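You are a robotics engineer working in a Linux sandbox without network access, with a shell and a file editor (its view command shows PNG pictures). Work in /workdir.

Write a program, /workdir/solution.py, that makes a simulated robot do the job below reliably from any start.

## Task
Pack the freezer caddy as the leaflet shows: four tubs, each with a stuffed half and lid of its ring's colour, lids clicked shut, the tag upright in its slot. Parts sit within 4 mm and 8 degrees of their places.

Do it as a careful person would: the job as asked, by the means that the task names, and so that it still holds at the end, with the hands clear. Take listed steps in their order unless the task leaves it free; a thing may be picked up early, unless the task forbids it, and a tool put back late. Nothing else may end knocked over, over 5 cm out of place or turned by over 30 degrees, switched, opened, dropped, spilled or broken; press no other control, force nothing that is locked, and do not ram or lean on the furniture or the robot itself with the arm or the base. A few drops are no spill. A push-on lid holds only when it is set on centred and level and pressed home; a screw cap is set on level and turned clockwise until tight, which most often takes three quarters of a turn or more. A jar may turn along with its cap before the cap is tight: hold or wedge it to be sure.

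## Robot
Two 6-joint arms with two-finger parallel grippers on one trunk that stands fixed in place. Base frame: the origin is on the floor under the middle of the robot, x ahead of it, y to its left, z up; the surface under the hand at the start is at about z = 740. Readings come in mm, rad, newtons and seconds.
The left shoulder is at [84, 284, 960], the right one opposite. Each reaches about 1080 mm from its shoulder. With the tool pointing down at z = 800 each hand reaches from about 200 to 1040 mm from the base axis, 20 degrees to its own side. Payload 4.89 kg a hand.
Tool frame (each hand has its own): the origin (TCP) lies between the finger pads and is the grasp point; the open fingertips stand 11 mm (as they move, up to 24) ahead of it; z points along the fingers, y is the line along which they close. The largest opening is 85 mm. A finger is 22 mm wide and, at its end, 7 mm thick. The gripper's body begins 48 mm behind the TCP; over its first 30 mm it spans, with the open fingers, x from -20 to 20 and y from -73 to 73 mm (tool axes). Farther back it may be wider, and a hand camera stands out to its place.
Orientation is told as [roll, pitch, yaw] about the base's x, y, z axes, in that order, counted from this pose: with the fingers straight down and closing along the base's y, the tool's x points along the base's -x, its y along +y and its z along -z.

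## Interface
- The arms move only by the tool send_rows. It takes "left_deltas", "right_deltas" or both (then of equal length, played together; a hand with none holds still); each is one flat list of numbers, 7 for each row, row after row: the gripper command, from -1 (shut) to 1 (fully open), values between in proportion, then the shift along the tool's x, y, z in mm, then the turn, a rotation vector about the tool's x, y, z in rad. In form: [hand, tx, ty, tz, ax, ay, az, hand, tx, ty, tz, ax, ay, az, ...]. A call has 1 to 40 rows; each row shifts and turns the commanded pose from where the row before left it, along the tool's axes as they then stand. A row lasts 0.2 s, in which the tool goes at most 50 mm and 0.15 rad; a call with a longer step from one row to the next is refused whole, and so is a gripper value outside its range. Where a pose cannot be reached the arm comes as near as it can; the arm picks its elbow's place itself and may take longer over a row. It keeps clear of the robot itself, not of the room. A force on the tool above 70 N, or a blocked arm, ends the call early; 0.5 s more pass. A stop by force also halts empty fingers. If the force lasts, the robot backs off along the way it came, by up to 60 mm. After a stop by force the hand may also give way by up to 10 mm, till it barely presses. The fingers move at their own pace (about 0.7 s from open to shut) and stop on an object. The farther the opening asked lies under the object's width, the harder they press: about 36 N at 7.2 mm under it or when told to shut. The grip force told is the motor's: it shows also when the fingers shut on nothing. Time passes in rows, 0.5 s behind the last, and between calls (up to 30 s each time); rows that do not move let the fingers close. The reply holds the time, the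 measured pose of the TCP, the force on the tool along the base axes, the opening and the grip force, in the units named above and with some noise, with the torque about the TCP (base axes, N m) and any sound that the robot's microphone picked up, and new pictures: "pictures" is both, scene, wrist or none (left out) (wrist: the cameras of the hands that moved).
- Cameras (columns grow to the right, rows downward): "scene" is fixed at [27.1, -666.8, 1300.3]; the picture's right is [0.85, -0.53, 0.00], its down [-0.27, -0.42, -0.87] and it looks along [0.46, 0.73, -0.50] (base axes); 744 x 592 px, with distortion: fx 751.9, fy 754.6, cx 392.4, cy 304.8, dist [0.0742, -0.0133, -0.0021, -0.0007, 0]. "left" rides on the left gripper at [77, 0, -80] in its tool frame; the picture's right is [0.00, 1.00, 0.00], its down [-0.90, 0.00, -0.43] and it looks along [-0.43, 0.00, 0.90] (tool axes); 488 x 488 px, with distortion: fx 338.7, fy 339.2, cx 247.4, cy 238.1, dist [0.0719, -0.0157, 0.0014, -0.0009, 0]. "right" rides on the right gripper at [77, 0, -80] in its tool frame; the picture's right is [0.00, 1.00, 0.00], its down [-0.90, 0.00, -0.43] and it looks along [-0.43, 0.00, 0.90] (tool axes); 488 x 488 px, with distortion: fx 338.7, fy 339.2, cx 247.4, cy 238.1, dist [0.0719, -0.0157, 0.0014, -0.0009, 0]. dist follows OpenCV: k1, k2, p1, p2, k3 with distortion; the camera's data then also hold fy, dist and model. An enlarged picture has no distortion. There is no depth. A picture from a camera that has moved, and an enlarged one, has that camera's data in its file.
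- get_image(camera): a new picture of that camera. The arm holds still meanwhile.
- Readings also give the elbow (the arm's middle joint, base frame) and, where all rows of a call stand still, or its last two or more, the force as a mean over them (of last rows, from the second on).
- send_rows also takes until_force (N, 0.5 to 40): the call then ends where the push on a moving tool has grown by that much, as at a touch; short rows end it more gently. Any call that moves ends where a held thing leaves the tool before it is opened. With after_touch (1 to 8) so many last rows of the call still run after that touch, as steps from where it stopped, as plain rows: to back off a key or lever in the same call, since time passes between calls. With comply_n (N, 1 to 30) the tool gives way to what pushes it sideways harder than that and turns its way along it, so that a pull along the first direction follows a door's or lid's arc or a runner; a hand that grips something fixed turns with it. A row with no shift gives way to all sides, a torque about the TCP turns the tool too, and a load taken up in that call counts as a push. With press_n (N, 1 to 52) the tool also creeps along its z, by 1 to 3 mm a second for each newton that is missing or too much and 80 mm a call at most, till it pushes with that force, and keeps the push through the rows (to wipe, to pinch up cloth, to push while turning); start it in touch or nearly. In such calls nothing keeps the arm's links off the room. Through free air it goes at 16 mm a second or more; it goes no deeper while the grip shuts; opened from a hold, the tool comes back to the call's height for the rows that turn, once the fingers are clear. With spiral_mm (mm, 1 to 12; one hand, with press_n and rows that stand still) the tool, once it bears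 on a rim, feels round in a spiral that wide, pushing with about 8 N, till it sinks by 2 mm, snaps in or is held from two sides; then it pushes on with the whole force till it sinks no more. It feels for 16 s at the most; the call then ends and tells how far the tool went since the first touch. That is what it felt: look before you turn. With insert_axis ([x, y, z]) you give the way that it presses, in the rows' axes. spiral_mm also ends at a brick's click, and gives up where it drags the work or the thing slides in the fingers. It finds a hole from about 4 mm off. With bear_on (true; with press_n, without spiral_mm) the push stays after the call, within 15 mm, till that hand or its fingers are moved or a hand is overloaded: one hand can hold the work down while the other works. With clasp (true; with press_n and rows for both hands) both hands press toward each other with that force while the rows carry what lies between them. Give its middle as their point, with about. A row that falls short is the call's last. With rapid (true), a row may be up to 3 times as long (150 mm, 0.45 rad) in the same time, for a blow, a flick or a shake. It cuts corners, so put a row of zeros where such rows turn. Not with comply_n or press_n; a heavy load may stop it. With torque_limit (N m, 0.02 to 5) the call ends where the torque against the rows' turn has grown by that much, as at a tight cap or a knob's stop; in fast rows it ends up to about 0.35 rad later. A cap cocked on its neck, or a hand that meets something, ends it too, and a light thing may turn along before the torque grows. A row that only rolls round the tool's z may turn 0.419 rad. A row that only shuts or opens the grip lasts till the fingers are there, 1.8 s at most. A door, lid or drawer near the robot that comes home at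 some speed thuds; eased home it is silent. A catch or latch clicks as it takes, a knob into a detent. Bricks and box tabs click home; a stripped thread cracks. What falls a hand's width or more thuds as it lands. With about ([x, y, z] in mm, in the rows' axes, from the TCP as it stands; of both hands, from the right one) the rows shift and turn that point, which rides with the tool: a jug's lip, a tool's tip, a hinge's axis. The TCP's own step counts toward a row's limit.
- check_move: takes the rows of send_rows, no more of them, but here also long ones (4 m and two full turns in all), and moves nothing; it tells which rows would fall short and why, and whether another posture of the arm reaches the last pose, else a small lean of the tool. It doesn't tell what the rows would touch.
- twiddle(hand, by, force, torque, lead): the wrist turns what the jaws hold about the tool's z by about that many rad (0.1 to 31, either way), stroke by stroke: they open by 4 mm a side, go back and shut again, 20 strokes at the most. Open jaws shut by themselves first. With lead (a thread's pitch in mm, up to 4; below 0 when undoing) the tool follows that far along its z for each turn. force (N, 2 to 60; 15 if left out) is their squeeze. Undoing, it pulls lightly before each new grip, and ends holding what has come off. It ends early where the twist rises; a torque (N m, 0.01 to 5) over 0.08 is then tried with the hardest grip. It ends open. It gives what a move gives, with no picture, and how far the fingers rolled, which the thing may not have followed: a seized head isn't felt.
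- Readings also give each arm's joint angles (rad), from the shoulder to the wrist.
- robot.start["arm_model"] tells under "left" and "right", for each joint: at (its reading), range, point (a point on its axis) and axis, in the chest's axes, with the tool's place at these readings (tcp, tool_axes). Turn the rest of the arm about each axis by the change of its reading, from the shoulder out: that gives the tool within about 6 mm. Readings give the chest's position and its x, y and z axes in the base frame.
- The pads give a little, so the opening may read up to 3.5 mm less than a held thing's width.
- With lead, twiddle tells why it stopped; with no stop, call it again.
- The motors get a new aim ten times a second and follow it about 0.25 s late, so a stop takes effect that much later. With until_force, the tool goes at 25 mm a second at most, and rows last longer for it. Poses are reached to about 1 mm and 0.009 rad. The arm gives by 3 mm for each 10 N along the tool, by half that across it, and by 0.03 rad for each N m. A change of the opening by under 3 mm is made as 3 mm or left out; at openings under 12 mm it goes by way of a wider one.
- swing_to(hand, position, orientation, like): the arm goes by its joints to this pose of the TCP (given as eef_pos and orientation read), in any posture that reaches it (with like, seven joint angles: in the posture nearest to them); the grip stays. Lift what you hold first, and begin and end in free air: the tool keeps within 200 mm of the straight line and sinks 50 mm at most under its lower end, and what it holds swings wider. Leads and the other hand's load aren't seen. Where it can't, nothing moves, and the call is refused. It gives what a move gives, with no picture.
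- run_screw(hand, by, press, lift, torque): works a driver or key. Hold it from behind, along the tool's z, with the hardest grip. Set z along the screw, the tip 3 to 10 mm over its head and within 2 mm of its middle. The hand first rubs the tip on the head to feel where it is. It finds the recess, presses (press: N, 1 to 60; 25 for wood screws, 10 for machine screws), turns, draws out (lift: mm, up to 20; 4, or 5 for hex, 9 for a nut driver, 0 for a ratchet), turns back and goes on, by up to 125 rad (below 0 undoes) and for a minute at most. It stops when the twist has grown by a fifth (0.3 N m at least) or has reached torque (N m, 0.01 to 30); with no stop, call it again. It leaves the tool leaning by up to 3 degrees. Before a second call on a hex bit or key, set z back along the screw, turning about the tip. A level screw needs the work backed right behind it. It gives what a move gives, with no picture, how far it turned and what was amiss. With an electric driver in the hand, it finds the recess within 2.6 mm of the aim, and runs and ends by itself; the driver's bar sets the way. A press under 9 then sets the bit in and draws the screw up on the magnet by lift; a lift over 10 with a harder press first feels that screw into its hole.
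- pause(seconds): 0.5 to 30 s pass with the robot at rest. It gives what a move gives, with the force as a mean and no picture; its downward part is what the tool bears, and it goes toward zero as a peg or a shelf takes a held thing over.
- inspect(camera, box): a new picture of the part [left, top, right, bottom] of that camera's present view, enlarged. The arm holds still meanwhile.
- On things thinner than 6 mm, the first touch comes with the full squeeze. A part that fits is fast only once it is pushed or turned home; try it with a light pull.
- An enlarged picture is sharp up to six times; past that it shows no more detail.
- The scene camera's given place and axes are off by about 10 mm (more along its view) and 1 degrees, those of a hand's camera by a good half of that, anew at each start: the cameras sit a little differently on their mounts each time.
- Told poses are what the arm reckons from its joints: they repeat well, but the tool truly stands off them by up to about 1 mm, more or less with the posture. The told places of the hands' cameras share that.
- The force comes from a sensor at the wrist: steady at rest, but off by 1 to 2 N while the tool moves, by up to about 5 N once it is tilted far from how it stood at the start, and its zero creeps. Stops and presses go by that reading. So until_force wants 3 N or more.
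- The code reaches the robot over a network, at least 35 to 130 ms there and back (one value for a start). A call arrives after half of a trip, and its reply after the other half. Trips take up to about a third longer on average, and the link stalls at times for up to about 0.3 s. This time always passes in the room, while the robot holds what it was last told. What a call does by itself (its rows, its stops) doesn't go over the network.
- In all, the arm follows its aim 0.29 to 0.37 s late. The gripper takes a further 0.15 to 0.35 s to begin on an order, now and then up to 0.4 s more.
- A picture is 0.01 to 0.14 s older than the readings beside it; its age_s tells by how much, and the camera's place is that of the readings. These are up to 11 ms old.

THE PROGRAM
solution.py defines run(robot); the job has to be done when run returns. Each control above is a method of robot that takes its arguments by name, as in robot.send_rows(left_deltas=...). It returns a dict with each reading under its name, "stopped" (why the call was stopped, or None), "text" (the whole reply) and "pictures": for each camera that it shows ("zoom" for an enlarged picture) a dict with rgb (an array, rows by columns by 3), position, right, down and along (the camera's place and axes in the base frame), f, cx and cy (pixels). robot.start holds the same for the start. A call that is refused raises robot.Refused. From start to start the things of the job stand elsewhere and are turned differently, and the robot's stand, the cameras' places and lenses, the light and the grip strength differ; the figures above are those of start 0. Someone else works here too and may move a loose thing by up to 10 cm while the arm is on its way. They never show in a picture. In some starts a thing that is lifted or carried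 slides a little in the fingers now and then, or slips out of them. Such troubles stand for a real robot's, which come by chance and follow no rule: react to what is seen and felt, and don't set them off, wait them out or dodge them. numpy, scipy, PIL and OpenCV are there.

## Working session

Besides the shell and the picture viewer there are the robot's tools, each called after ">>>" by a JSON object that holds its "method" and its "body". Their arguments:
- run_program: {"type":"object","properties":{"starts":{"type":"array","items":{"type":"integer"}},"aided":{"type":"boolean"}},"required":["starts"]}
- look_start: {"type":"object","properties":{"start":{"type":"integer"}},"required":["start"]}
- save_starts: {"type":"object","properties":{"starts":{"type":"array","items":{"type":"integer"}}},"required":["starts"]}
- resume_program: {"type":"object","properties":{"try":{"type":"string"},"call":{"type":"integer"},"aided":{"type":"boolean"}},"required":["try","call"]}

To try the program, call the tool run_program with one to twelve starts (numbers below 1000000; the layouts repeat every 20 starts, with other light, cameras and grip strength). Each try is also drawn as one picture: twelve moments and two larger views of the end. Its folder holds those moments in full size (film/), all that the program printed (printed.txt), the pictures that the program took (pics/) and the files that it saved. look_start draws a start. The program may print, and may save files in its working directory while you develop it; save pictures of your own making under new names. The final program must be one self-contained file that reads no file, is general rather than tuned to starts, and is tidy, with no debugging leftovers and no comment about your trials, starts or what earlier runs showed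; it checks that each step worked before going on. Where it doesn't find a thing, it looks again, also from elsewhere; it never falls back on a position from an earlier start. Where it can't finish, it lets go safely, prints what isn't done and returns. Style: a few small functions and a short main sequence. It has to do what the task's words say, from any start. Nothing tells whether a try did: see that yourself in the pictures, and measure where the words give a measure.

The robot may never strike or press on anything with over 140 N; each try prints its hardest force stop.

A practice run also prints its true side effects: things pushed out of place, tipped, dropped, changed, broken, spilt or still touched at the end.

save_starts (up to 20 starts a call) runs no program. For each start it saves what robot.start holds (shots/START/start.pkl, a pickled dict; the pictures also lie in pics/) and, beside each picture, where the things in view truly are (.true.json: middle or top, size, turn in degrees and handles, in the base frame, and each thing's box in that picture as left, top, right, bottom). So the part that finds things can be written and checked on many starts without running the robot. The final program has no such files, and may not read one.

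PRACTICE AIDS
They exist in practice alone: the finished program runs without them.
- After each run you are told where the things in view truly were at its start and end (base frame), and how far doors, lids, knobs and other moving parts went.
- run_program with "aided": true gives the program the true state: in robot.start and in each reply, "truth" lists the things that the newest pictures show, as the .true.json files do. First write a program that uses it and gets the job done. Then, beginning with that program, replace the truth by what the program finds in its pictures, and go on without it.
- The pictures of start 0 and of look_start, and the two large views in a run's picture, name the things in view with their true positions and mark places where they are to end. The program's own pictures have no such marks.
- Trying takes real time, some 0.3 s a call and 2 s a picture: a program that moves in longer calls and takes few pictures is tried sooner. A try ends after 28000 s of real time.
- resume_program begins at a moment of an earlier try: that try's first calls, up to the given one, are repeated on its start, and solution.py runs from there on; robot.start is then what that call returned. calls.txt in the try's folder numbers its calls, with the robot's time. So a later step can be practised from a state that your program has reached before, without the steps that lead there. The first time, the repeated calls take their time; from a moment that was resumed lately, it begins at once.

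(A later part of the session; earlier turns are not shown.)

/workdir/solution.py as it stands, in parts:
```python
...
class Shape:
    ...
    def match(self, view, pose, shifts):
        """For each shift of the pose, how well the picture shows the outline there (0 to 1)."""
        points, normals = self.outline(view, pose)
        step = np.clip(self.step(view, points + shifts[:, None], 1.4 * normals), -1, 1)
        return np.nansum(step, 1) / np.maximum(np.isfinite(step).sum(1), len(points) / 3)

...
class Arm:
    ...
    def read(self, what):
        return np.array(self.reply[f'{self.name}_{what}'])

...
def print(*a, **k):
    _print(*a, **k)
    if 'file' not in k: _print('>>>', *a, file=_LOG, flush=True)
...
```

View /workdir/runs/011_start0/film.png

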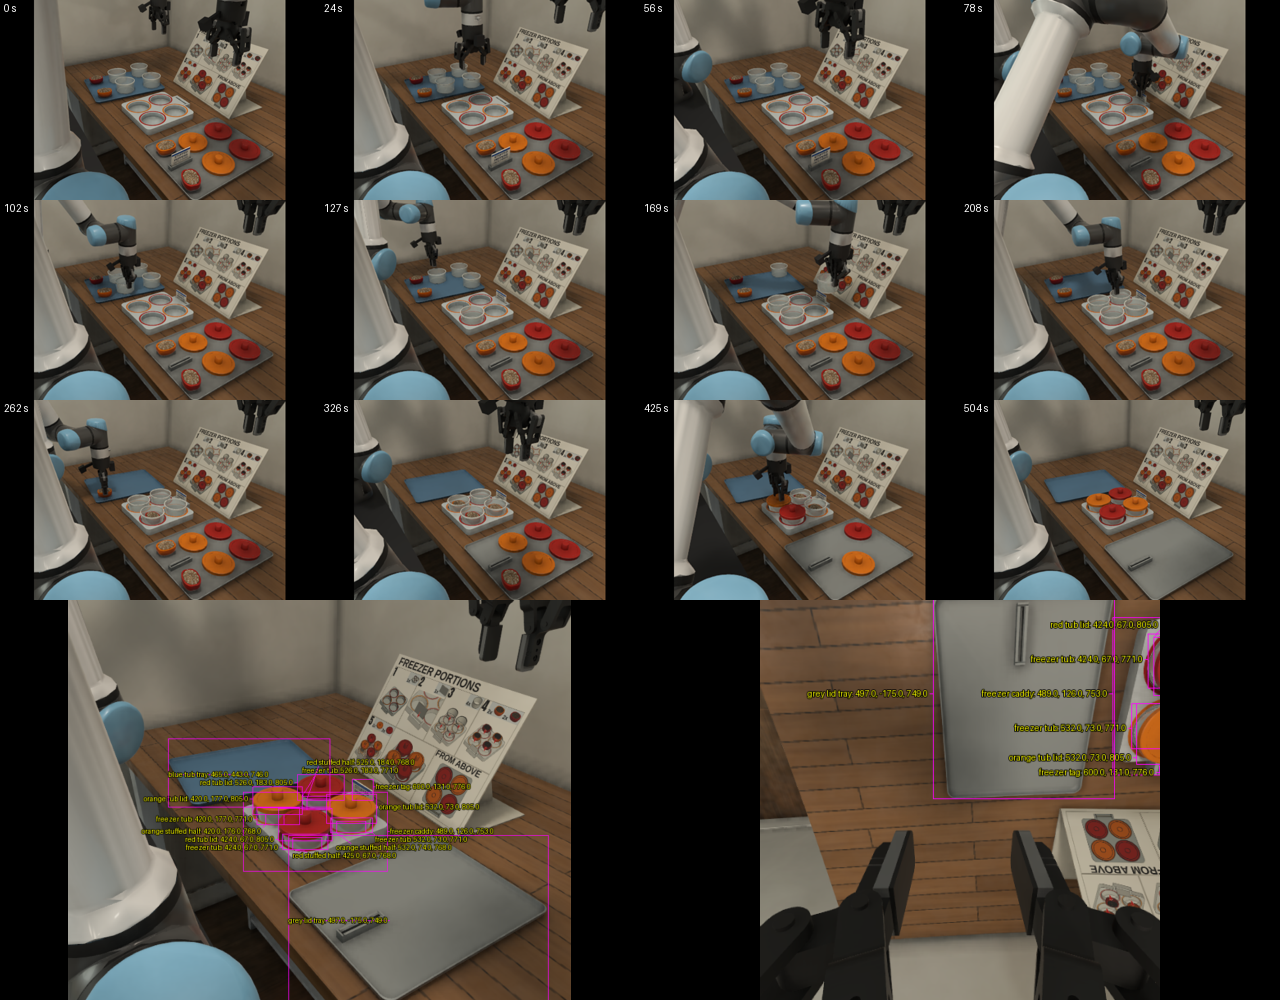

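```bash
cd /workdir && cut -c1-175 runs/011_start0/log.txt | sed -n 165,420p | grep -v "rise<\|let_go<\|take<fill" | head -150
```

```text
l 213.9 examine<fill [536.7, 225.6, 894.4] [-0.094, 0.0, -0.002] e [0.4, 0.0, -0.6] F [-0.3, -0.1, -0.5] op 16.0 0.1 
    FIT 37 examine<fill tub [526.3, 181.0, 796.2] 92.6 d [0.1, -0.6, 0.0] -0.0 q 1.0
l 217.7 find<take [394.8, 454.5, 1119.3] [-0.007, 0.002, -0.002] e [0.0, 0.3, -0.7] F [0.4, -0.9, -0.8] op 16.0 0.0 
    FIT 38 find<take half [355.7, 529.8, 773.0] 8.6 d [-0.4, 0.0, 0.0] 8.6 q 1.0
l 220.3 pick<take [356.1, 530.9, 851.8] [0.005, -0.005, 0.15] e [0.4, 1.1, 0.8] F [0.6, -0.8, -0.3] op 66.8 0.2 
    FIT 39 pick<take half [356.0, 529.6, 773.0] 3.1 d [0.3, -0.2, 0.0] -5.5 q 1.0
l 221.5 pick<take [355.1, 529.5, 820.2] [-0.002, 0.0, 0.059] e [-0.9, -0.1, -0.8] F [0.1, -0.5, -0.6] op 66.8 0.1 
l 222.7 pick<take [356.6, 529.6, 821.3] [-0.002, 0.0, 0.051] e [0.6, 0.0, 0.3] F [-0.1, -0.3, -0.3] op 66.8 0.0 
l 223.8 pick<take [356.6, 529.6, 821.3] [-0.002, 0.0, 0.051] e [0.6, 0.0, 0.3] F [0.0, -0.4, -0.4] op 66.8 0.1 
l 224.9 pick<take [355.5, 529.3, 820.7] [0.004, 0.007, 0.059] e [-0.5, -0.3, -0.3] F [0.0, -0.4, -0.4] op 66.8 0.1 
l 227.2 lower<pick [355.8, 529.7, 785.6] [0.004, 0.007, 0.059] e [0.3, 0.4, -0.4] F [-0.1, -0.5, 0.3] op 66.8 0.1 
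    FIT 40 pick<take half [355.6, 529.9, 773.0] 2.7 d [-0.4, 0.3, 0.0] -0.5 q 1.0
l 228.8 grip<pick [355.7, 529.7, 786.0] [0.002, 0.007, 0.059] e [-0.1, 0.0, 0.4] F [-0.3, -0.3, 1.0] op 50.4 4.9 
l 235.4 aim<place [425.3, 12.3, 904.8] [0.005, -0.001, -1.526] e [-0.5, 0.4, -0.2] F [0.6, 0.3, -1.1] op 50.4 4.6 
    FIT 41 aim<place tub [421.8, 66.4, 796.2] 92.6 d [-1.6, -0.5, 0.0] -0.0 q 0.57
l 236.8 line_up<place [422.6, 66.7, 879.9] [-0.002, 0.002, -1.525] e [0.1, -0.1, -0.1] F [0.0, -1.3, -1.0] op 50.4 4.8 
l 238.0 line_up<place [422.2, 67.0, 845.8] [-0.002, 0.003, -1.525] e [-0.3, 0.2, -0.2] F [-0.1, -0.1, -0.7] op 50.4 4.6 
    FIT 42 line_up<place half [421.6, 66.6, 833.6] 92.1 d [-0.9, -0.2, 0.6] -0.5 q 0.96
l 239.2 line_up<place [423.6, 67.4, 845.8] [0.005, -0.003, -1.517] e [0.5, 0.2, 0.6] F [0.3, -0.6, -1.9] op 50.4 4.7 
    FIT 43 line_up<place half [423.0, 67.2, 833.7] 93.2 d [0.5, 0.3, 0.7] 0.7 q 0.97
l 242.6 lower<set_in [424.0, 66.9, 791.0] [0.005, -0.002, -1.517] e [0.4, -0.5, 8.2] F [-0.2, -0.2, -1.3] op 50.4 4.3 ['stopped in row 14 (left hand): the force on the tool ch
l 244.3 grip<let_go [424.0, 66.9, 791.3] [0.005, -0.003, -1.517] e [0.0, 0.0, 0.3] F [-0.3, -0.2, -0.6] op 52.8 0.0 
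l 249.9 examine<fill [423.2, 56.7, 895.2] [-0.002, 0.002, -1.526] e [-0.6, -0.1, 0.2] F [-0.2, 0.8, -0.6] op 52.8 0.1 
    FIT 44 examine<fill half [423.6, 66.0, 778.0] 92.7 d [0.2, -0.9, 0.0] 0.1 q 0.97
l 254.4 find<take [394.4, 454.2, 1119.2] [-0.006, -0.003, 0.004] e [-0.4, -0.0, -0.8] F [0.4, -0.4, -0.8] op 52.8 0.1 
    FIT 45 find<take half [343.2, 373.0, 773.0] -13.8 d [-0.1, -1.5, 0.0] 1.2 q 0.76
l 257.1 pick<take [342.5, 374.8, 851.0] [0.007, -0.004, -0.243] e [-0.7, 1.8, 0.0] F [0.5, -0.2, -0.4] op 66.0 0.1 
    FIT 46 pick<take half [343.4, 374.3, 773.0] -14.0 d [0.3, 1.3, 0.0] -0.3 q 0.99
l 258.3 pick<take [343.5, 374.3, 820.9] [0.0, 0.007, -0.243] e [0.1, 0.0, -0.1] F [0.5, -0.1, -0.1] op 66.0 0.0 
l 260.6 lower<pick [343.3, 374.3, 785.8] [0.0, 0.007, -0.243] e [-0.2, 0.0, -0.2] F [0.7, -0.2, -0.4] op 66.0 0.1 
    FIT 47 pick<take half [343.0, 374.3, 773.0] -14.6 d [-0.4, 0.0, 0.0] -0.6 q 1.0
l 262.4 grip<pick [343.2, 374.3, 786.1] [0.0, 0.007, -0.243] e [-0.1, 0.0, 0.3] F [0.6, -0.1, 0.6] op 50.8 4.0 
l 268.4 aim<place [420.3, 121.1, 905.2] [-0.002, -0.005, -1.525] e [-0.6, -0.7, 0.2] F [0.1, 0.8, -1.3] op 50.4 4.6 
    FIT 48 aim<place tub [418.8, 175.6, 796.2] 92.6 d [0.4, -1.2, 0.0] 0.0 q 0.53
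l 269.8 line_up<place [419.0, 177.0, 880.2] [0.005, 0.002, -1.525] e [0.6, 0.7, 0.2] F [0.6, -0.4, -1.0] op 50.4 4.3 
l 270.9 line_up<place [417.8, 176.4, 846.8] [-0.007, 0.0, -1.526] e [-0.6, 0.1, 0.8] F [0.5, 0.3, -1.0] op 50.4 5.2 
l 272.1 line_up<place [418.5, 175.8, 845.4] [0.005, 0.002, -1.526] e [0.1, -0.5, -0.6] F [0.5, -0.4, -1.0] op 50.4 4.1 
    FIT 49 line_up<place half [418.3, 176.2, 829.5] 95.9 d [-0.1, -0.1, -3.5] 3.3 q 0.97
l 273.2 line_up<place [418.7, 175.8, 849.3] [0.002, -0.005, -1.583] e [0.1, -0.1, 0.4] F [0.4, 0.1, -1.1] op 50.4 4.5 
    FIT 50 line_up<place half [418.0, 176.3, 833.5] 92.3 d [-0.3, 0.0, 0.5] -0.2 q 0.94
l 276.6 lower<set_in [419.4, 175.7, 793.5] [0.0, -0.005, -1.583] e [0.7, -0.1, 7.2] F [0.0, 0.0, -1.1] op 50.4 4.6 ['stopped in row 14 (left hand): the force on the tool chang
l 277.8 grip<let_go [419.3, 175.8, 794.0] [0.0, -0.005, -1.583] e [-0.1, 0.1, 0.5] F [0.2, -0.4, -0.5] op 53.2 0.1 
l 283.3 examine<fill [418.6, 166.3, 894.9] [-0.004, -0.002, -1.524] e [-0.2, -0.4, -0.1] F [0.0, 0.2, -1.0] op 53.2 0.0 
    FIT 51 examine<fill half [418.8, 174.8, 778.0] 92.9 d [0.4, -1.9, 0.0] 0.3 q 0.94
l 287.8 find<take [395.0, 454.1, 1120.9] [0.002, 0.0, 0.004] e [0.2, -0.1, 0.9] F [0.5, 0.0, -0.6] op 53.2 0.0 
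    FIT 52 find<take half [420.8, 171.6, 773.0] -87.6 d [0.2, -1.5, 0.0] 2.4 q 0.93
l 289.9 park<change_arms [494.9, 524.2, 1179.9] [0.002, 0.0, -0.007] e [0.1, -0.0, -0.1] F [-0.1, -0.1, -0.5] op 53.2 0.0 
r 291.6 find<take [395.0, -204.9, 1119.4] [-0.002, 0.0, 0.004] e [-0.2, 0.1, -0.6] F [0.9, 0.3, -0.3] op 20.0 0.0 
    FIT 53 find<take half [378.2, -105.4, 773.0] -2.0 d [0.5, 1.3, 0.0] -2.0 q 0.89
r 294.3 pick<take [378.6, -105.1, 851.4] [0.0, 0.002, -0.04] e [0.4, 0.3, 0.4] F [0.2, 0.2, 0.2] op 65.7 0.0 
    FIT 54 pick<take half [378.2, -105.8, 773.0] -3.0 d [0.0, -0.4, 0.0] -1.1 q 0.99
r 295.5 pick<take [378.6, -105.9, 821.4] [0.002, 0.002, -0.049] e [0.4, -0.1, 0.4] F [0.8, 0.5, 0.3] op 65.7 0.1 
r 298.0 lower<pick [378.7, -105.3, 785.9] [0.002, 0.002, -0.049] e [0.1, 0.6, -0.1] F [0.4, 0.4, -0.1] op 65.7 0.0 
    FIT 55 pick<take half [377.3, -105.7, 773.0] -3.4 d [-0.9, 0.1, 0.0] -0.3 q 0.78
r 299.6 grip<pick [378.7, -105.3, 786.1] [0.002, 0.0, -0.049] e [0.0, 0.0, 0.2] F [0.8, 0.8, 0.6] op 50.8 4.5 
r 306.2 aim<place [530.2, 127.6, 905.9] [-0.005, -0.002, 1.613] e [1.0, 0.1, 0.9] F [0.4, 0.6, -1.0] op 50.4 4.1 
    FIT 56 aim<place tub [531.9, 71.7, 796.2] 92.6 d [0.2, -0.8, 0.0] 0.0 q 0.94
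r 307.6 line_up<place [531.1, 72.3, 880.5] [-0.002, 0.002, 1.621] e [-0.6, -0.1, 0.5] F [0.6, 1.0, -0.6] op 50.4 4.2 
r 308.7 line_up<place [531.8, 71.7, 846.1] [-0.002, 0.002, 1.611] e [0.1, -0.7, 0.1] F [0.5, 0.1, -0.4] op 50.4 4.7 
r 309.8 line_up<place [531.8, 73.0, 845.9] [0.004, -0.002, 1.618] e [0.1, 0.6, -0.1] F [0.8, 0.5, -0.5] op 50.4 4.6 
    FIT 57 line_up<place half [531.8, 71.5, 833.5] 91.8 d [0.1, -0.9, 0.5] -0.9 q 0.99
r 311.1 line_up<place [532.1, 73.5, 845.6] [-0.001, 0.002, 1.633] e [0.4, -0.4, 0.2] F [0.7, 0.3, -0.8] op 50.4 4.5 
    FIT 58 line_up<place half [532.1, 71.9, 832.9] 92.6 d [0.4, -0.5, -0.1] -0.1 q 0.98
r 314.4 lower<set_in [532.3, 73.9, 789.9] [-0.001, 0.002, 1.633] e [0.2, 0.4, 7.3] F [0.3, 0.3, -1.3] op 50.4 4.3 ['stopped in row 14 (right hand): the force on the tool chang
r 316.2 grip<let_go [532.2, 74.0, 790.7] [-0.001, 0.002, 1.633] e [-0.1, 0.1, 0.8] F [0.5, 0.2, -0.2] op 52.8 0.0 
r 321.7 examine<fill [530.7, 83.0, 894.8] [-0.002, 0.002, 1.616] e [-0.5, 0.5, -0.2] F [0.8, 0.4, -0.6] op 52.8 0.1 
    FIT 59 examine<fill half [532.6, 72.9, 778.0] 93.1 d [0.9, 0.4, 0.0] 0.5 q 0.99
r 326.5 find<take [396.1, -205.4, 1119.6] [-0.002, 0.0, 0.0] e [0.9, -0.4, -0.4] F [0.1, 0.7, -0.1] op 52.8 0.0 
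    FIT 60 find<take half [364.1, -260.8, 773.0] 73.9 d [0.3, -0.9, 0.0] -1.1 q 0.99
    FIT 60 find<take half [425.0, 69.6, 773.0] -86.8 d [-0.2, 1.0, 0.0] 3.2 q 1.0
r 329.8 pick<take [363.7, -259.2, 850.1] [0.002, -0.002, 1.294] e [-0.4, 1.6, -0.9] F [1.1, 0.6, -0.2] op 66.0 0.0 
    FIT 61 pick<take half [363.8, -260.6, 773.0] 71.8 d [-0.3, 0.2, 0.0] -2.1 q 1.0
r 331.0 pick<take [364.2, -261.6, 821.3] [0.002, 0.0, 1.251] e [0.4, -1.0, 0.3] F [1.1, 0.8, -0.4] op 66.0 0.1 
r 332.1 pick<take [363.7, -260.4, 821.3] [0.002, 0.0, 1.251] e [-0.1, 0.2, 0.3] F [0.4, 0.6, -0.2] op 66.0 0.1 
r 334.6 lower<pick [363.8, -260.3, 785.8] [0.002, 0.0, 1.251] e [0.1, 0.1, -0.2] F [0.9, 1.0, 0.1] op 66.0 0.1 
    FIT 62 pick<take half [364.0, -261.1, 773.0] 72.3 d [0.2, -0.5, 0.0] 0.4 q 1.0
r 336.2 grip<pick [363.8, -260.3, 786.0] [0.002, 0.0, 1.251] e [0.0, 0.0, 0.2] F [1.0, 1.1, 0.9] op 50.8 4.2 
r 342.6 aim<place [522.7, 238.1, 905.5] [-0.005, 0.0, 1.623] e [-1.5, 0.7, 0.5] F [0.3, 0.9, -1.0] op 50.8 3.6 
    FIT 63 aim<place tub [526.8, 181.5, 796.2] 92.6 d [0.1, -1.0, 0.0] -0.0 q 1.0
r 344.0 line_up<place [526.6, 182.6, 880.4] [0.0, 0.002, 1.613] e [-0.1, 0.4, 0.4] F [0.8, 0.4, -1.1] op 50.8 3.7 
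r 345.1 line_up<place [526.6, 181.5, 845.9] [0.0, 0.002, 1.615] e [-0.1, -0.7, -0.1] F [1.0, 0.7, -0.7] op 50.8 4.6 
r 346.3 line_up<place [527.0, 182.8, 845.4] [0.0, 0.002, 1.615] e [0.3, 0.6, -0.6] F [0.5, 0.8, -0.6] op 50.8 4.5 
r 347.4 line_up<place [526.3, 181.9, 846.6] [-0.004, -0.005, 1.623] e [-0.4, -0.3, 0.6] F [0.7, 0.4, -0.9] op 50.8 4.7 
    FIT 64 line_up<place half [526.7, 180.9, 833.8] 92.6 d [-0.0, -1.2, 0.8] -0.0 q 0.98
r 348.6 line_up<place [526.3, 183.4, 845.2] [0.009, -0.002, 1.612] e [-0.0, 0.3, -0.6] F [0.4, 0.1, -0.9] op 50.8 4.2 
    FIT 65 line_up<place half [526.3, 182.1, 832.9] 93.1 d [-0.4, -0.0, -0.1] 0.5 q 0.98
r 352.0 lower<set_in [526.1, 183.5, 790.6] [0.009, -0.002, 1.614] e [-0.2, 0.1, 8.4] F [0.6, 0.8, -0.3] op 50.8 3.8 ['stopped in row 14 (right hand): the force on the tool cha
r 353.8 grip<let_go [526.1, 183.5, 790.9] [0.009, -0.002, 1.614] e [0.0, 0.0, 0.3] F [0.4, 0.9, 0.5] op 53.2 0.0 
r 359.3 examine<fill [526.4, 192.4, 894.7] [0.002, 0.004, 1.614] e [0.2, -0.0, -0.3] F [0.1, 0.2, -0.1] op 53.2 0.0 
    FIT 66 examine<fill half [526.1, 183.4, 778.0] 93.3 d [-0.5, 0.9, 0.0] 0.7 q 0.99
r 364.0 find<take [396.6, -205.2, 1119.1] [0.003, 0.002, 0.0] e [1.4, -0.2, -0.9] F [0.9, 1.2, -0.6] op 53.2 0.2 
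    FIT 67 find<take lid [607.7, -232.4, 752.8] 0.0 d [3.0, 0.5, 0.0] 0.0 q 1.0
    FIT 67 find<take lid [602.3, -108.6, 752.8] -0.0 d [2.1, 1.3, 0.0] -0.0 q 0.87
r 366.7 pick<take [608.0, -232.8, 845.5] [0.002, 0.004, 0.002] e [0.3, -0.4, 0.5] F [0.4, 0.4, 0.5] op 50.1 0.1 
    FIT 68 pick<take lid [607.5, -232.3, 752.8] 0.0 d [-0.1, 0.1, 0.0] 0.0 q 1.0
r 367.9 pick<take [607.3, -232.2, 815.4] [-0.004, -0.005, 0.002] e [-0.2, 0.1, 0.4] F [0.6, 0.3, 0.2] op 50.1 0.0 
r 370.4 lower<pick [608.1, -232.1, 780.1] [-0.004, -0.005, 0.002] e [0.8, 0.1, 0.1] F [0.5, 0.6, 0.2] op 50.1 0.0 
    FIT 69 pick<take lid [607.6, -232.5, 752.8] 0.0 d [0.0, -0.2, 0.0] -0.0 q 0.82
r 372.2 grip<pick [608.1, -232.1, 780.2] [-0.004, -0.005, 0.002] e [0.0, 0.0, 0.1] F [0.9, 0.8, 0.5] op 24.1 35.3 
r 377.8 aim<place [479.3, 68.2, 905.6] [0.003, 0.002, 0.0] e [0.5, 0.6, 0.6] F [0.6, 0.3, -0.1] op 24.1 36.3 
    FIT 70 aim<place tub [423.3, 67.5, 796.2] 92.6 d [-0.5, -0.1, 0.0] -0.0 q 0.74
r 379.2 line_up<place [423.8, 67.1, 879.2] [-0.002, -0.004, 0.0] e [-0.0, -0.5, -0.8] F [1.1, 0.7, -1.0] op 24.1 35.9 
r 380.4 line_up<place [423.3, 68.0, 848.4] [0.001, 0.004, 0.0] e [-0.5, 0.4, 0.4] F [0.3, 0.7, 0.1] op 24.1 35.9 
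r 381.5 line_up<place [424.2, 67.6, 848.2] [-0.002, -0.003, 0.0] e [0.4, -0.0, 0.2] F [0.3, 1.0, -0.5] op 24.1 35.8 
    FIT 71 line_up<place lid [423.5, 67.6, 821.5] 92.6 d [-0.3, 0.0, 0.7] 0.0 q 0.73
r 383.6 lower<set_in [424.5, 67.7, 827.3] [-0.003, -0.003, 0.0] e [0.3, 0.1, 9.1] F [0.1, 0.7, 1.2] op 24.1 36.4 ['stopped in row 7 (right hand): the force on the tool changed
r 384.7 press<set_in [424.6, 67.8, 827.1] [-0.003, -0.003, 0.0] e [0.1, 0.1, 3.3] F [-0.5, -0.3, 6.9] op 24.1 35.9 
r 385.8 press<set_in [425.0, 68.1, 826.9] [-0.003, -0.003, 0.0] e [0.4, 0.3, 3.3] F [-1.9, -1.6, 16.0] op 24.1 35.7 
r 386.9 press<set_in [424.7, 68.2, 826.0] [-0.002, -0.005, 0.0] e [-0.3, 0.1, 2.6] F [-2.2, -1.0, 21.2] op 24.1 35.9 ['heard: snap']
r 388.1 press<set_in [424.4, 67.6, 826.2] [0.0, -0.005, 0.001] e [-0.3, -0.6, -8.8] F [1.3, 1.9, 1.2] op 24.1 36.1 
r 389.6 grip<let_go [424.4, 67.6, 826.1] [0.0, -0.005, 0.001] e [0.0, 0.0, -0.1] F [0.4, 0.3, 0.3] op 45.6 0.1 
r 393.8 examine<fill [433.3, 67.8, 894.7] [-0.004, 0.007, 0.002] e [-0.5, 0.2, -0.3] F [0.1, 1.0, -0.2] op 45.6 0.1 
    FIT 72 examine<fill lid [423.6, 67.8, 798.8] 92.6 d [-0.3, 0.1, 0.0] 0.0 q 0.67
r 397.5 find<take [393.6, -205.0, 1119.0] [0.004, 0.0, -0.007] e [-1.6, -0.0, -1.0] F [0.3, 1.2, 0.0] op 45.6 0.0 
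    FIT 73 find<take lid [482.4, -113.7, 752.8] -0.0 d [1.0, 1.4, 0.0] -0.0 q 1.0
    FIT 73 find<take lid [487.9, -237.5, 752.8] 0.0 d [1.9, 0.7, 0.0] 0.0 q 1.0
r 400.0 pick<take [483.2, -113.8, 844.8] [0.002, 0.002, 0.002] e [0.8, -0.1, -0.2] F [0.4, 0.6, 0.0] op 50.4 0.0 
    FIT 74 pick<take lid [482.3, -113.5, 752.8] -0.0 d [-0.2, 0.2, 0.0] 0.0 q 1.0
r 401.2 pick<take [482.4, -113.3, 815.5] [-0.002, -0.007, 0.002] e [0.1, 0.2, 0.5] F [0.7, 0.6, 0.0] op 50.4 0.0 
r 403.7 lower<pick [482.3, -113.1, 780.1] [-0.002, -0.007, 0.002] e [-0.1, 0.2, 0.1] F [0.7, 0.8, 0.1] op 50.4 0.0 
    FIT 75 pick<take lid [482.1, -113.4, 752.8] -0.0 d [-0.2, 0.1, 0.0] -0.0 q 0.82
r 405.7 grip<pick [482.3, -113.1, 780.2] [-0.003, -0.007, 0.002] e [0.0, 0.0, 0.1] F [0.3, 0.8, 0.4] op 24.1 35.7 
r 411.1 aim<place [474.5, 178.3, 905.4] [0.002, 0.003, 0.002] e [0.7, 0.8, 0.4] F [0.4, 1.3, -0.1] op 24.1 35.7 
    FIT 76 aim<place tub [419.4, 177.0, 796.2] 92.6 d [0.6, -0.5, 0.0] -0.0 q 0.69
r 412.5 line_up<place [418.6, 176.9, 879.4] [-0.003, -0.002, 0.002] e [-0.2, -0.6, -0.6] F [0.9, 0.2, -0.4] op 24.1 35.7 
r 413.6 line_up<place [418.7, 177.2, 848.0] [-0.003, -0.002, 0.002] e [-0.1, -0.3, 0.0] F [0.8, 0.6, -0.1] op 24.1 35.8 
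    FIT 77 line_up<place lid [418.0, 177.3, 821.0] 92.6 d [-0.8, -0.2, 0.2] 0.0 q 0.65
r 414.8 line_up<place [419.3, 178.1, 848.4] [0.002, 0.007, -0.007] e [-0.2, 0.7, 0.6] F [0.3, 0.3, 0.4] op 24.1 36.1 
r 415.9 line_up<place [419.5, 177.1, 847.3] [0.003, -0.007, 0.002] e [0.0, -0.3, -0.5] F [0.9, 0.5, -0.3] op 24.1 35.5 
    FIT 78 line_up<place lid [419.0, 177.8, 820.5] 92.6 d [0.3, 0.3, -0.3] 0.0 q 0.67
r 418.0 lower<set_in [419.6, 177.2, 827.5] [0.002, -0.007, 0.002] e [0.1, 0.1, 10.2] F [0.0, 1.2, 1.8] op 24.1 35.1 ['stopped in row 7 (right hand): the force on the tool chan
r 419.1 press<set_in [419.9, 177.3, 827.2] [0.0, -0.007, 0.002] e [0.3, 0.1, 3.2] F [-0.4, 0.2, 8.2] op 24.1 35.6 
r 420.2 press<set_in [420.1, 177.7, 827.0] [0.0, -0.007, 0.002] e [0.2, 0.4, 3.3] F [-1.4, -0.9, 14.8] op 24.1 35.8 
r 421.4 press<set_in [420.3, 177.8, 826.6] [0.005, -0.01, 0.002] e [0.2, 0.1, 3.1] F [-1.1, -0.5, 20.6] op 24.1 35.9 
r 422.5 press<set_in [420.4, 177.8, 825.8] [0.005, -0.009, 0.002] e [0.1, 0.0, 2.7] F [-2.0, -1.7, 26.0] op 24.1 36.0 ['heard: snap']
r 423.6 press<set_in [420.1, 177.3, 826.2] [0.005, -0.009, 0.002] e [-0.3, -0.5, -12.1] F [1.3, 2.2, 1.7] op 24.1 36.1 
r 425.4 grip<let_go [420.2, 177.3, 826.1] [-0.002, -0.003, 0.002] e [0.1, 0.0, -0.1] F [0.5, 0.8, 0.2] op 45.6 0.1 
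r 429.8 examine<fill [427.8, 177.8, 894.8] [0.002, 0.003, 0.002] e [-1.0, 0.3, -0.2] F [0.3, 0.2, 0.0] op 45.6 0.1 
    FIT 79 examine<fill lid [420.4, 177.4, 798.8] 92.6 d [1.6, -0.1, 0.0] -0.0 q 0.67
r 433.9 find<take [393.6, -204.7, 1118.7] [0.002, -0.005, 0.001] e [-1.6, 0.3, -1.3] F [1.5, 1.1, 0.3] op 45.6 0.0 
    FIT 80 find<take lid [487.8, -238.0, 752.8] 0.0 d [0.6, -1.0, 0.0] 0.0 q 1.0
r 436.4 pick<take [487.8, -239.2, 844.9] [0.0, 0.0, -0.005] e [0.0, -1.2, -0.1] F [0.4, 0.7, 0.0] op 50.4 0.0 
    FIT 81 pick<take lid [487.5, -237.4, 752.8] 0.0 d [-0.3, 0.6, 0.0] 0.0 q 1.0
r 437.6 pick<take [487.4, -237.3, 815.7] [0.0, 0.0, 0.003] e [-0.1, 0.1, 0.7] F [0.7, 0.2, 0.7] op 50.4 0.0 
r 440.1 lower<pick [487.1, -237.3, 779.4] [0.0, 0.0, 0.003] e [-0.3, 0.0, -0.6] F [0.5, 0.4, 0.4] op 50.4 0.0 
    FIT 82 pick<take lid [487.6, -237.5, 752.8] 0.0 d [0.1, -0.0, 0.0] 0.0 q 0.84
r 441.9 grip<pick [487.1, -237.3, 779.4] [0.0, 0.0, 0.003] e [0.0, 0.0, 0.0] F [0.3, 1.0, 0.3] op 24.1 36.1 
r 447.5 aim<place [586.9, 73.1, 904.6] [0.0, 0.0, 0.003] e [0.2, 0.6, -0.4] F [0.4, 0.7, -0.4] op 23.7 35.9 
    FIT 83 aim<place tub [532.5, 72.1, 796.2] 92.6 d [0.8, -0.5, 0.0] -0.0 q 0.7
r 448.9 line_up<place [532.0, 72.3, 880.8] [0.0, 0.0, -0.005] e [0.2, -0.2, 0.8] F [1.1, 1.0, 0.0] op 23.7 36.3 
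```

```bash
cd /workdir && head -5 runs/011_start0/calls.txt; cat runs/011_start0/printed.txt; ls runs/011_start0/film | head -30; ls runs/011_start0/pics | wc -l; ls runs/011_start0/pics | tail -5; ls -la --time-style=full-iso runs/011_start0 | head -12
```

```text
1 1.5 s send_rows
2 3.5 s send_rows
3 5.4 s send_rows
4 7.3 s send_rows
5 7.4 s get_image
The caddy is packed.
00_0s.png
01_24s.png
02_56s.png
03_78s.png
04_102s.png
05_127s.png
06_169s.png
07_208s.png
08_262s.png
09_326s.png
10_425s.png
11_504s.png
190
417_right.png
420_right.json
420_right.png
432_right.json
432_right.png
total 65680
drwxr-xr-x  4 agent agent     4096 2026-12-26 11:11:47.030718987 +0000 .
drwxr-xr-x 17 agent agent     4096 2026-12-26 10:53:21.142678567 +0000 ..
-rw-r--r--  1 agent agent     8370 1970-01-01 00:00:00.000000000 +0000 calls.txt
-rw-r--r--  1 agent agent 65795711 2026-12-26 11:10:50.190716909 +0000 data.pkl
drwxr-xr-x  2 agent agent     4096 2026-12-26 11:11:46.990718985 +0000 film
-rw-r--r--  1 agent agent  1330835 1970-01-01 00:00:00.000000000 +0000 film.png
-rw-r--r--  1 agent agent    43213 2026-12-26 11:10:50.164982236 +0000 log.txt
drwxr-xr-x  2 agent agent    12288 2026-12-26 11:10:42.182024772 +0000 pics
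-rw-r--r--  1 agent agent       21 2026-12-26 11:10:50.164982236 +0000 printed.txt
-rw-r--r--  1 agent agent    33723 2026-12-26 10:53:21.148374552 +0000 solution.py
```

>>> {"method": "run_program", "body": {"starts": [4,13,18,1]}}

```text
start 4: the program ran to its end; ended at 534 s after 406 calls; force stops 0; side effects: none; picture: runs/012_start4/film.png
truly, at the start (base frame, mm): freezer caddy middle [454.0, 24.0, 753.0], turned -86.0 degrees; freezer tub middle [512.0, 400.0, 770.0], turned -83.0 degrees; red stuffed half middle [287.0, 391.0, 763.0], turned 15.0 degrees; freezer tub middle [526.0, 277.0, 770.0], turned -83.0 degrees; orange stuffed half middle [325.0, -202.0, 763.0], turned -2.0 degrees; freezer tub middle [392.0, 386.0, 770.0], turned -83.0 degrees; orange stuffed half middle [305.0, 236.0, 763.0], turned -2.0 degrees; freezer tub middle [406.0, 263.0, 770.0], turned -83.0 degrees; red stuffed half middle [312.0, -328.0, 763.0], turned 171.0 degrees; freezer tag middle [334.0, -276.0, 772.0], turned 4.0 degrees; red tub lid middle [550.0, -201.0, 759.0], turned -86.0 degrees; orange tub lid middle [430.0, -208.0, 759.0], turned -86.0 degrees; orange tub lid middle [438.0, -332.0, 759.0], turned -86.0 degrees; red tub lid middle [558.0, -324.0, 759.0], turned -86.0 degrees; grey lid tray middle [446.0, -269.0, 749.0], turned -86.0 degrees; freezer leaflet middle [744.0, 76.0, 873.0], turned -84.0 degrees
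truly, at the end (base frame, mm): freezer caddy middle [454.0, 24.0, 753.0], turned -86.0 degrees; freezer tub middle [410.0, 76.0, 771.0], turned -83.0 degrees; red stuffed half middle [418.0, -34.0, 768.0], turned -85.0 degrees; freezer tub middle [418.0, -34.0, 771.0], turned -81.0 degrees; orange stuffed half middle [524.0, -27.0, 768.0], turned 94.0 degrees; freezer tub middle [517.0, 84.0, 771.0], turned -84.0 degrees; orange stuffed half middle [411.0, 74.0, 768.0], turned -85.0 degrees; freezer tub middle [525.0, -26.0, 771.0], turned -84.0 degrees; red stuffed half middle [518.0, 82.0, 768.0], turned -85.0 degrees; freezer tag middle [343.0, 17.0, 776.0], turned 94.0 degrees; red tub lid middle [517.0, 84.0, 805.0], turned -81.0 degrees; orange tub lid middle [525.0, -26.0, 805.0], turned -86.0 degrees; orange tub lid middle [410.0, 76.0, 805.0], turned -87.0 degrees; red tub lid middle [418.0, -34.0, 805.0], turned -82.0 degrees
Missed the half; looking again.
The caddy is packed.

start 13: the program ran to its end; ended at 518 s after 399 calls; force stops 0; side effects: none; picture: runs/012_start13/film.png
truly, at the start (base frame, mm): freezer caddy middle [517.0, 56.0, 753.0], turned -89.0 degrees; freezer tub middle [636.0, 407.0, 770.0], turned -90.0 degrees; red stuffed half middle [411.0, 422.0, 763.0], turned 8.0 degrees; freezer tub middle [636.0, 283.0, 770.0], turned -90.0 degrees; orange stuffed half middle [425.0, -203.0, 763.0], turned -2.0 degrees; freezer tub middle [516.0, 407.0, 770.0], turned -90.0 degrees; orange stuffed half middle [412.0, 266.0, 763.0], turned -9.0 degrees; freezer tub middle [516.0, 283.0, 770.0], turned -90.0 degrees; red stuffed half middle [415.0, -368.0, 763.0], turned 98.0 degrees; freezer tag middle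 [434.0, -276.0, 772.0], turned 4.0 degrees; red tub lid middle [650.0, -201.0, 759.0], turned -86.0 degrees; orange tub lid middle [530.0, -208.0, 759.0], turned -86.0 degrees; orange tub lid middle [538.0, -332.0, 759.0], turned -86.0 degrees; red tub lid middle [658.0, -324.0, 759.0], turned -86.0 degrees; grey lid tray middle [546.0, -269.0, 749.0], turned -86.0 degrees; blue tub tray middle [528.0, 345.0, 746.0], turned -90.0 degrees
truly, at the end (base frame, mm): freezer caddy middle [517.0, 56.0, 753.0], turned -89.0 degrees; freezer tub middle [476.0, 110.0, 771.0], turned -90.0 degrees; red stuffed half middle [586.0, 112.0, 768.0], turned -90.0 degrees; freezer tub middle [478.0, 0.0, 771.0], turned -88.0 degrees; freezer tub middle [586.0, 2.0, 771.0], turned -89.0 degrees; orange stuffed half middle [586.0, 1.0, 768.0], turned -87.0 degrees; freezer tub middle [584.0, 112.0, 771.0], turned -63.0 degrees; freezer tag middle [406.0, 53.0, 776.0], turned 91.0 degrees; red tub lid middle [584.0, 112.0, 805.0], turned -87.0 degrees; orange tub lid middle [586.0, 2.0, 805.0], turned -86.0 degrees; orange tub lid middle [476.0, 110.0, 805.0], turned -87.0 degrees; red tub lid middle [478.0, 0.0, 805.0], turned -86.0 degrees; grey lid tray middle [546.0, -269.0, 749.0], turned -86.0 degrees
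The caddy is packed.

start 18: the program ran to its end; ended at 504 s after 385 calls; force stops 0; side effects: none; picture: runs/012_start18/film.png
truly, at the start (base frame, mm): freezer caddy middle [418.0, 55.0, 753.0], turned -92.0 degrees; freezer tub middle [537.0, 414.0, 770.0], turned -95.0 degrees; red stuffed half middle [315.0, 451.0, 763.0], turned 3.0 degrees; freezer tub middle [525.0, 291.0, 770.0], turned -95.0 degrees; orange stuffed half middle [325.0, -215.0, 763.0], turned -3.0 degrees; freezer tub middle [417.0, 425.0, 770.0], turned -95.0 degrees; freezer tub middle [406.0, 302.0, 770.0], turned -95.0 degrees; red stuffed half middle [332.0, -363.0, 763.0], turned 8.0 degrees; freezer tag middle [332.0, -289.0, 772.0], turned 3.0 degrees; red tub lid middle [549.0, -216.0, 759.0], turned -87.0 degrees; orange tub lid middle [429.0, -222.0, 759.0], turned -87.0 degrees; orange tub lid middle [435.0, -346.0, 759.0], turned -87.0 degrees; red tub lid middle [555.0, -340.0, 759.0], turned -87.0 degrees; freezer leaflet middle [738.0, 17.0, 873.0], turned -87.0 degrees; grey lid tray middle [444.0, -283.0, 749.0], turned -87.0 degrees; blue tub tray middle [423.0, 362.0, 746.0], turned -95.0 degrees
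truly, at the end (base frame, mm): freezer caddy middle [418.0, 55.0, 753.0], turned -92.0 degrees; freezer tub middle [377.0, 2.0, 771.0], turned -95.0 degrees; red stuffed half middle [488.0, 108.0, 768.0], turned 89.0 degrees; freezer tub middle [380.0, 112.0, 771.0], turned -67.0 degrees; freezer tub middle [484.0, -1.0, 771.0], turned -94.0 degrees; orange stuffed half middle [379.0, 110.0, 768.0], turned -91.0 degrees; freezer tub middle [488.0, 109.0, 771.0], turned -66.0 degrees; freezer tag middle [306.0, 60.0, 776.0], turned 88.0 degrees; red tub lid middle [488.0, 109.0, 805.0], turned -87.0 degrees; orange tub lid middle [484.0, -1.0, 805.0], turned -87.0 degrees; orange tub lid middle [380.0, 112.0, 805.0], turned -87.0 degrees; red tub lid middle [377.0, 2.0, 805.0], turned -88.0 degrees; grey lid tray middle [444.0, -283.0, 749.0], turned -87.0 degrees; blue tub tray middle [423.0, 362.0, 746.0], turned -95.0 degrees
The caddy is packed.

start 1: the program ran to its end; ended at 529 s after 405 calls; force stops 0; side effects: none; picture: runs/012_start1/film.png
truly, at the start (base frame, mm): freezer caddy middle [601.0, -21.0, 753.0], turned -85.0 degrees; freezer tub middle [682.0, 323.0, 770.0], turned -90.0 degrees; red stuffed half middle [458.0, 341.0, 763.0], turned 8.0 degrees; freezer tub middle [681.0, 199.0, 770.0], turned -90.0 degrees; orange stuffed half middle [475.0, -253.0, 763.0], turned -2.0 degrees; freezer tub middle [562.0, 324.0, 770.0], turned -90.0 degrees; orange stuffed half middle [457.0, 185.0, 763.0], turned -9.0 degrees; freezer tub middle [561.0, 200.0, 770.0], turned -90.0 degrees; red stuffed half middle [485.0, -400.0, 763.0], turned 9.0 degrees; freezer tag middle [484.0, -326.0, 772.0], turned 4.0 degrees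; red tub lid middle [700.0, -251.0, 759.0], turned -86.0 degrees; orange tub lid middle [580.0, -258.0, 759.0], turned -86.0 degrees; orange tub lid middle [588.0, -382.0, 759.0], turned -86.0 degrees; red tub lid middle [708.0, -374.0, 759.0], turned -86.0 degrees; blue tub tray middle [573.0, 262.0, 746.0], turned -90.0 degrees; grey lid tray middle [596.0, -319.0, 749.0], turned -86.0 degrees
truly, at the end (base frame, mm): freezer caddy middle [602.0, -21.0, 753.0], turned -85.0 degrees; freezer tub middle [566.0, -79.0, 771.0], turned -89.0 degrees; red stuffed half middle [666.0, 39.0, 768.0], turned -84.0 degrees; freezer tub middle [558.0, 30.0, 771.0], turned -63.0 degrees; freezer tub middle [674.0, -70.0, 771.0], turned -90.0 degrees; freezer tub middle [665.0, 40.0, 771.0], turned -63.0 degrees; freezer tag middle [492.0, -30.0, 776.0], turned 95.0 degrees; red tub lid middle [566.0, -79.0, 805.0], turned -83.0 degrees; orange tub lid middle [674.0, -70.0, 805.0], turned -86.0 degrees; orange tub lid middle [558.0, 30.0, 805.0], turned -87.0 degrees; red tub lid middle [665.0, 40.0, 805.0], turned -86.0 degrees
The caddy is packed.
```

```bash
cd /workdir && cat > summ.py <<'E'
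import sys,re,glob,ast,collections
import numpy as np
for d in sys.argv[1:]:
    L=open(d+'/log.txt').read().split('\n')
    print('==',d)
    q=collections.defaultdict(list); ex=[]; other=[]
    for i,l in enumerate(L):
        m=re.match(r'\s+FIT (\d+) (\S+) (\S+) (\[.*?\]) (\S+) d (\[.*?\]) (\S+) q (\S+)',l)
        if m:
            n,who,name,p,yaw,dd,dy,s=m.groups(); dd=ast.literal_eval(dd); s=float(s); who=who.split('<')[0]
            if who=='pick': who='pick2' if 'lower<pick' in L[i-1] else 'pick1'
            if who in('find','take','find_caddy'): continue
            q[who,name].append(s)
            if who=='examine': ex.append(f"{name[:2]}:{np.hypot(*dd[:2]):.1f}"+(f"/{float(dy):.0f}" if name in('half','tag') else ''))
            elif np.linalg.norm(dd)>2.6 or (name=='half' and who!='pick1' and abs(float(dy))>3): other.append(f'{i}: {who} {name} d{dd} {dy} q{s}')
        elif 'MOUNT' in l: print(l)
        elif l.startswith('>>>'): other.append(f'{i}: {l}')
        elif 'stopped' in l and 'lower<set_in' not in l or 'short' in l or ('heard' in l and 'press<' not in l): other.append(f'{i}: '+l[:60]+' ... '+l[l.rfind(' op '):])
    print('  min q:',' '.join(f'{a}/{b}={min(v)}' for (a,b),v in q.items()))
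    print('  end:',' '.join(ex),'snaps',sum('snap' in l for l in L),'touches',sum('lower<set_in' in l for l in L))
    hf=[float(l.split(' op ')[1].split()[1]) for l in L if ' op ' in l and 49<float(l.split(' op ')[1].split()[0])<52 and ('aim<' in l or 'line_up<' in l)]
    print('  half grip',min(hf,default=0),max(hf,default=0))
    for o in other: print('  ',o)
E
python3 summ.py runs/011_start0 runs/012_start*; ls -la --time-style=full-iso runs/012_start*/{solution.py,log.txt} | cut -c30-
```

```text
== runs/011_start0
    MOUNT [-4.3, 1.5, 0.9] [0.75, 0.02, -0.21] [474.8, 124.5] 92.58 0.22
    MOUNT [-0.3, 1.1, -4.9] [-0.37, 0.29, -0.12] [475.1, 125.4] 92.61 0.21
  min q: pick1/tag=0.91 pick2/tag=0.47 aim/caddy=0.58 examine/tag=0.96 pick1/tub=0.87 pick2/tub=0.44 examine/tub=0.93 pick1/half=0.99 pick2/half=0.78 aim/tub=0.53 line_up/half=0.94 examine/half=0.94 pick1/lid=1.0 pick2/lid=0.82 line_up/lid=0.65 examine/lid=0.67
  end: ta:0.3/0 tu:0.9 tu:1.1 tu:0.9 tu:0.6 ha:0.9/0 ha:1.9/0 ha:1.0/0 ha:1.0/1 li:0.3 li:1.6 li:1.3 li:0.8 snaps 4 touches 13
  half grip 3.6 5.2
   31: pick2 tag d[-5.0, 0.0, 0.0] 0.1 q0.47
   212: line_up half d[-0.1, -0.1, -3.5] 3.3 q0.97
   397: >>> The caddy is packed.
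== runs/012_start1
    MOUNT [-0.3, 0.5, -0.6] [-0.01, -0.03, -0.64] [614.8, -21.0] 274.59 0.24
    MOUNT [5.4, 0.9, -2.5] [-0.1, 0.74, -0.16] [616.6, -20.8] 274.74 0.24
  min q: pick1/tag=0.92 pick2/tag=0.47 aim/caddy=0.51 examine/tag=0.97 pick1/tub=0.89 pick2/tub=0.46 examine/tub=0.84 pick1/half=0.99 pick2/half=0.71 aim/tub=0.67 line_up/half=0.91 examine/half=0.94 pick1/lid=1.0 pick2/lid=0.82 line_up/lid=0.55 examine/lid=0.72
  end: ta:0.1/-0 tu:1.6 tu:1.0 tu:1.2 tu:0.9 ha:1.3/1 ha:1.2/-1 ha:0.3/1 ha:1.1/-2 li:0.1 li:0.1 li:1.3 li:0.6 snaps 4 touches 14
  half grip 2.6 4.1
   32: pick2 tag d[-6.0, 0.3, 0.0] 0.0 q0.47
   279: line_up half d[0.3, 0.0, -2.3] -4.6 q0.98
   419: >>> The caddy is packed.
== runs/012_start13
    MOUNT [2.3, 4.5, -2.3] [-0.51, -0.79, 0.22] [529.7, 55.4] 271.02 0.25
    MOUNT [-0.3, -3.5, 2.2] [0.03, -0.17, -0.36] [530.2, 55.5] 271.12 0.27
  min q: pick1/tag=0.88 pick2/tag=0.47 aim/caddy=0.48 examine/tag=0.97 pick1/tub=0.85 pick2/tub=0.44 examine/tub=0.84 pick1/half=0.96 pick2/half=0.72 aim/tub=0.65 line_up/half=0.93 examine/half=0.94 pick1/lid=1.0 pick2/lid=0.82 line_up/lid=0.51 examine/lid=0.65
  end: ta:1.2/-0 tu:1.2 tu:1.6 tu:0.5 tu:0.9 ha:1.8/-0 ha:2.8/1 ha:0.6/1 ha:1.0/1 li:0.2 li:0.9 li:0.8 li:0.4 snaps 4 touches 13
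  half grip 2.9 4.7
   28: pick1 tag d[3.2, -0.3, 0.0] 0.1 q0.88
   31: pick2 tag d[-6.0, -0.3, 0.0] 0.1 q0.47
   237: r 301.8 grip<pick [425.8, -202.6, 785.6] [0.0, -0.002, -0.03 ...  op 59.2 0.0 ['stopped in row 2 (right hand): the held thing left the tool; the comma']
   411: >>> The caddy is packed.
== runs/012_start18
    MOUNT [-3.6, -0.1, 1.4] [0.01, 0.46, 0.48] [431.6, 56.2] 268.29 0.25
    MOUNT [-4.9, 5.2, -7.1] [-0.19, 0.56, 0.3] [431.6, 55.0] 268.06 0.25
  min q: pick1/tag=0.92 pick2/tag=0.45 aim/caddy=0.49 examine/tag=0.89 pick1/tub=0.89 pick2/tub=0.32 examine/tub=0.93 pick1/half=0.99 pick2/half=0.74 aim/tub=0.66 line_up/half=0.96 examine/half=0.89 pick1/lid=1.0 pick2/lid=0.82 line_up/lid=0.56 examine/lid=0.63
  end: ta:1.0/0 tu:0.5 tu:0.8 tu:1.1 tu:1.3 ha:0.8/1 ha:0.2/0 ha:1.8/0 ha:1.2/0 li:1.4 li:1.6 li:1.4 li:1.5 snaps 4 touches 13
  half grip 3.2 6.7
   234: l 301.3 grip<pick [301.3, 296.3, 786.9] [0.0, 0.007, -0.251] ...  op 50.7 4.0 ['stopped in row 2 (left hand): the held thing left the tool; the comman']
   242: line_up half d[-1.0, 2.4, 0.6] -0.5 q0.96
   397: >>> The caddy is packed.
== runs/012_start4
    MOUNT [10.0, 2.3, -2.1] [-0.28, -0.33, 0.51] [467.1, 25.3] 274.3 0.25
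    MOUNT [-0.2, 1.5, 8.9] [-0.37, 0.01, 0.67] [467.1, 24.9] 274.28 0.23
  min q: pick1/tag=0.93 pick2/tag=0.43 aim/caddy=0.48 examine/tag=0.97 pick1/tub=0.86 pick2/tub=0.48 examine/tub=0.91 pick1/half=0.98 pick2/half=-0.0 aim/tub=0.66 line_up/half=0.81 examine/half=0.95 pick1/lid=1.0 pick2/lid=0.82 line_up/lid=0.5 examine/lid=0.73
  end: ta:1.0/-0 tu:1.2 tu:1.3 tu:0.4 tu:0.8 ha:0.7/1 ha:0.8/1 ha:2.2/1 ha:1.1/0 li:0.3 li:0.1 li:0.8 li:0.1 snaps 4 touches 13
  half grip 4.0 5.0
   34: pick2 tag d[-6.0, -0.6, 0.0] -0.7 q0.43
   181: >>> Missed the half; looking again.
   420: >>> The caddy is packed.
7 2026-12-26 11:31:45.987825453 +0000 runs/012_start1/log.txt
3 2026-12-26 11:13:14.088159968 +0000 runs/012_start1/solution.py
0 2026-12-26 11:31:18.336103051 +0000 runs/012_start13/log.txt
3 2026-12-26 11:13:14.293896465 +0000 runs/012_start13/solution.py
0 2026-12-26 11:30:53.803050194 +0000 runs/012_start18/log.txt
3 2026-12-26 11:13:11.728750668 +0000 runs/012_start18/solution.py
7 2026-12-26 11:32:04.283669293 +0000 runs/012_start4/log.txt
3 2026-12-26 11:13:14.051200390 +0000 runs/012_start4/solution.py
```

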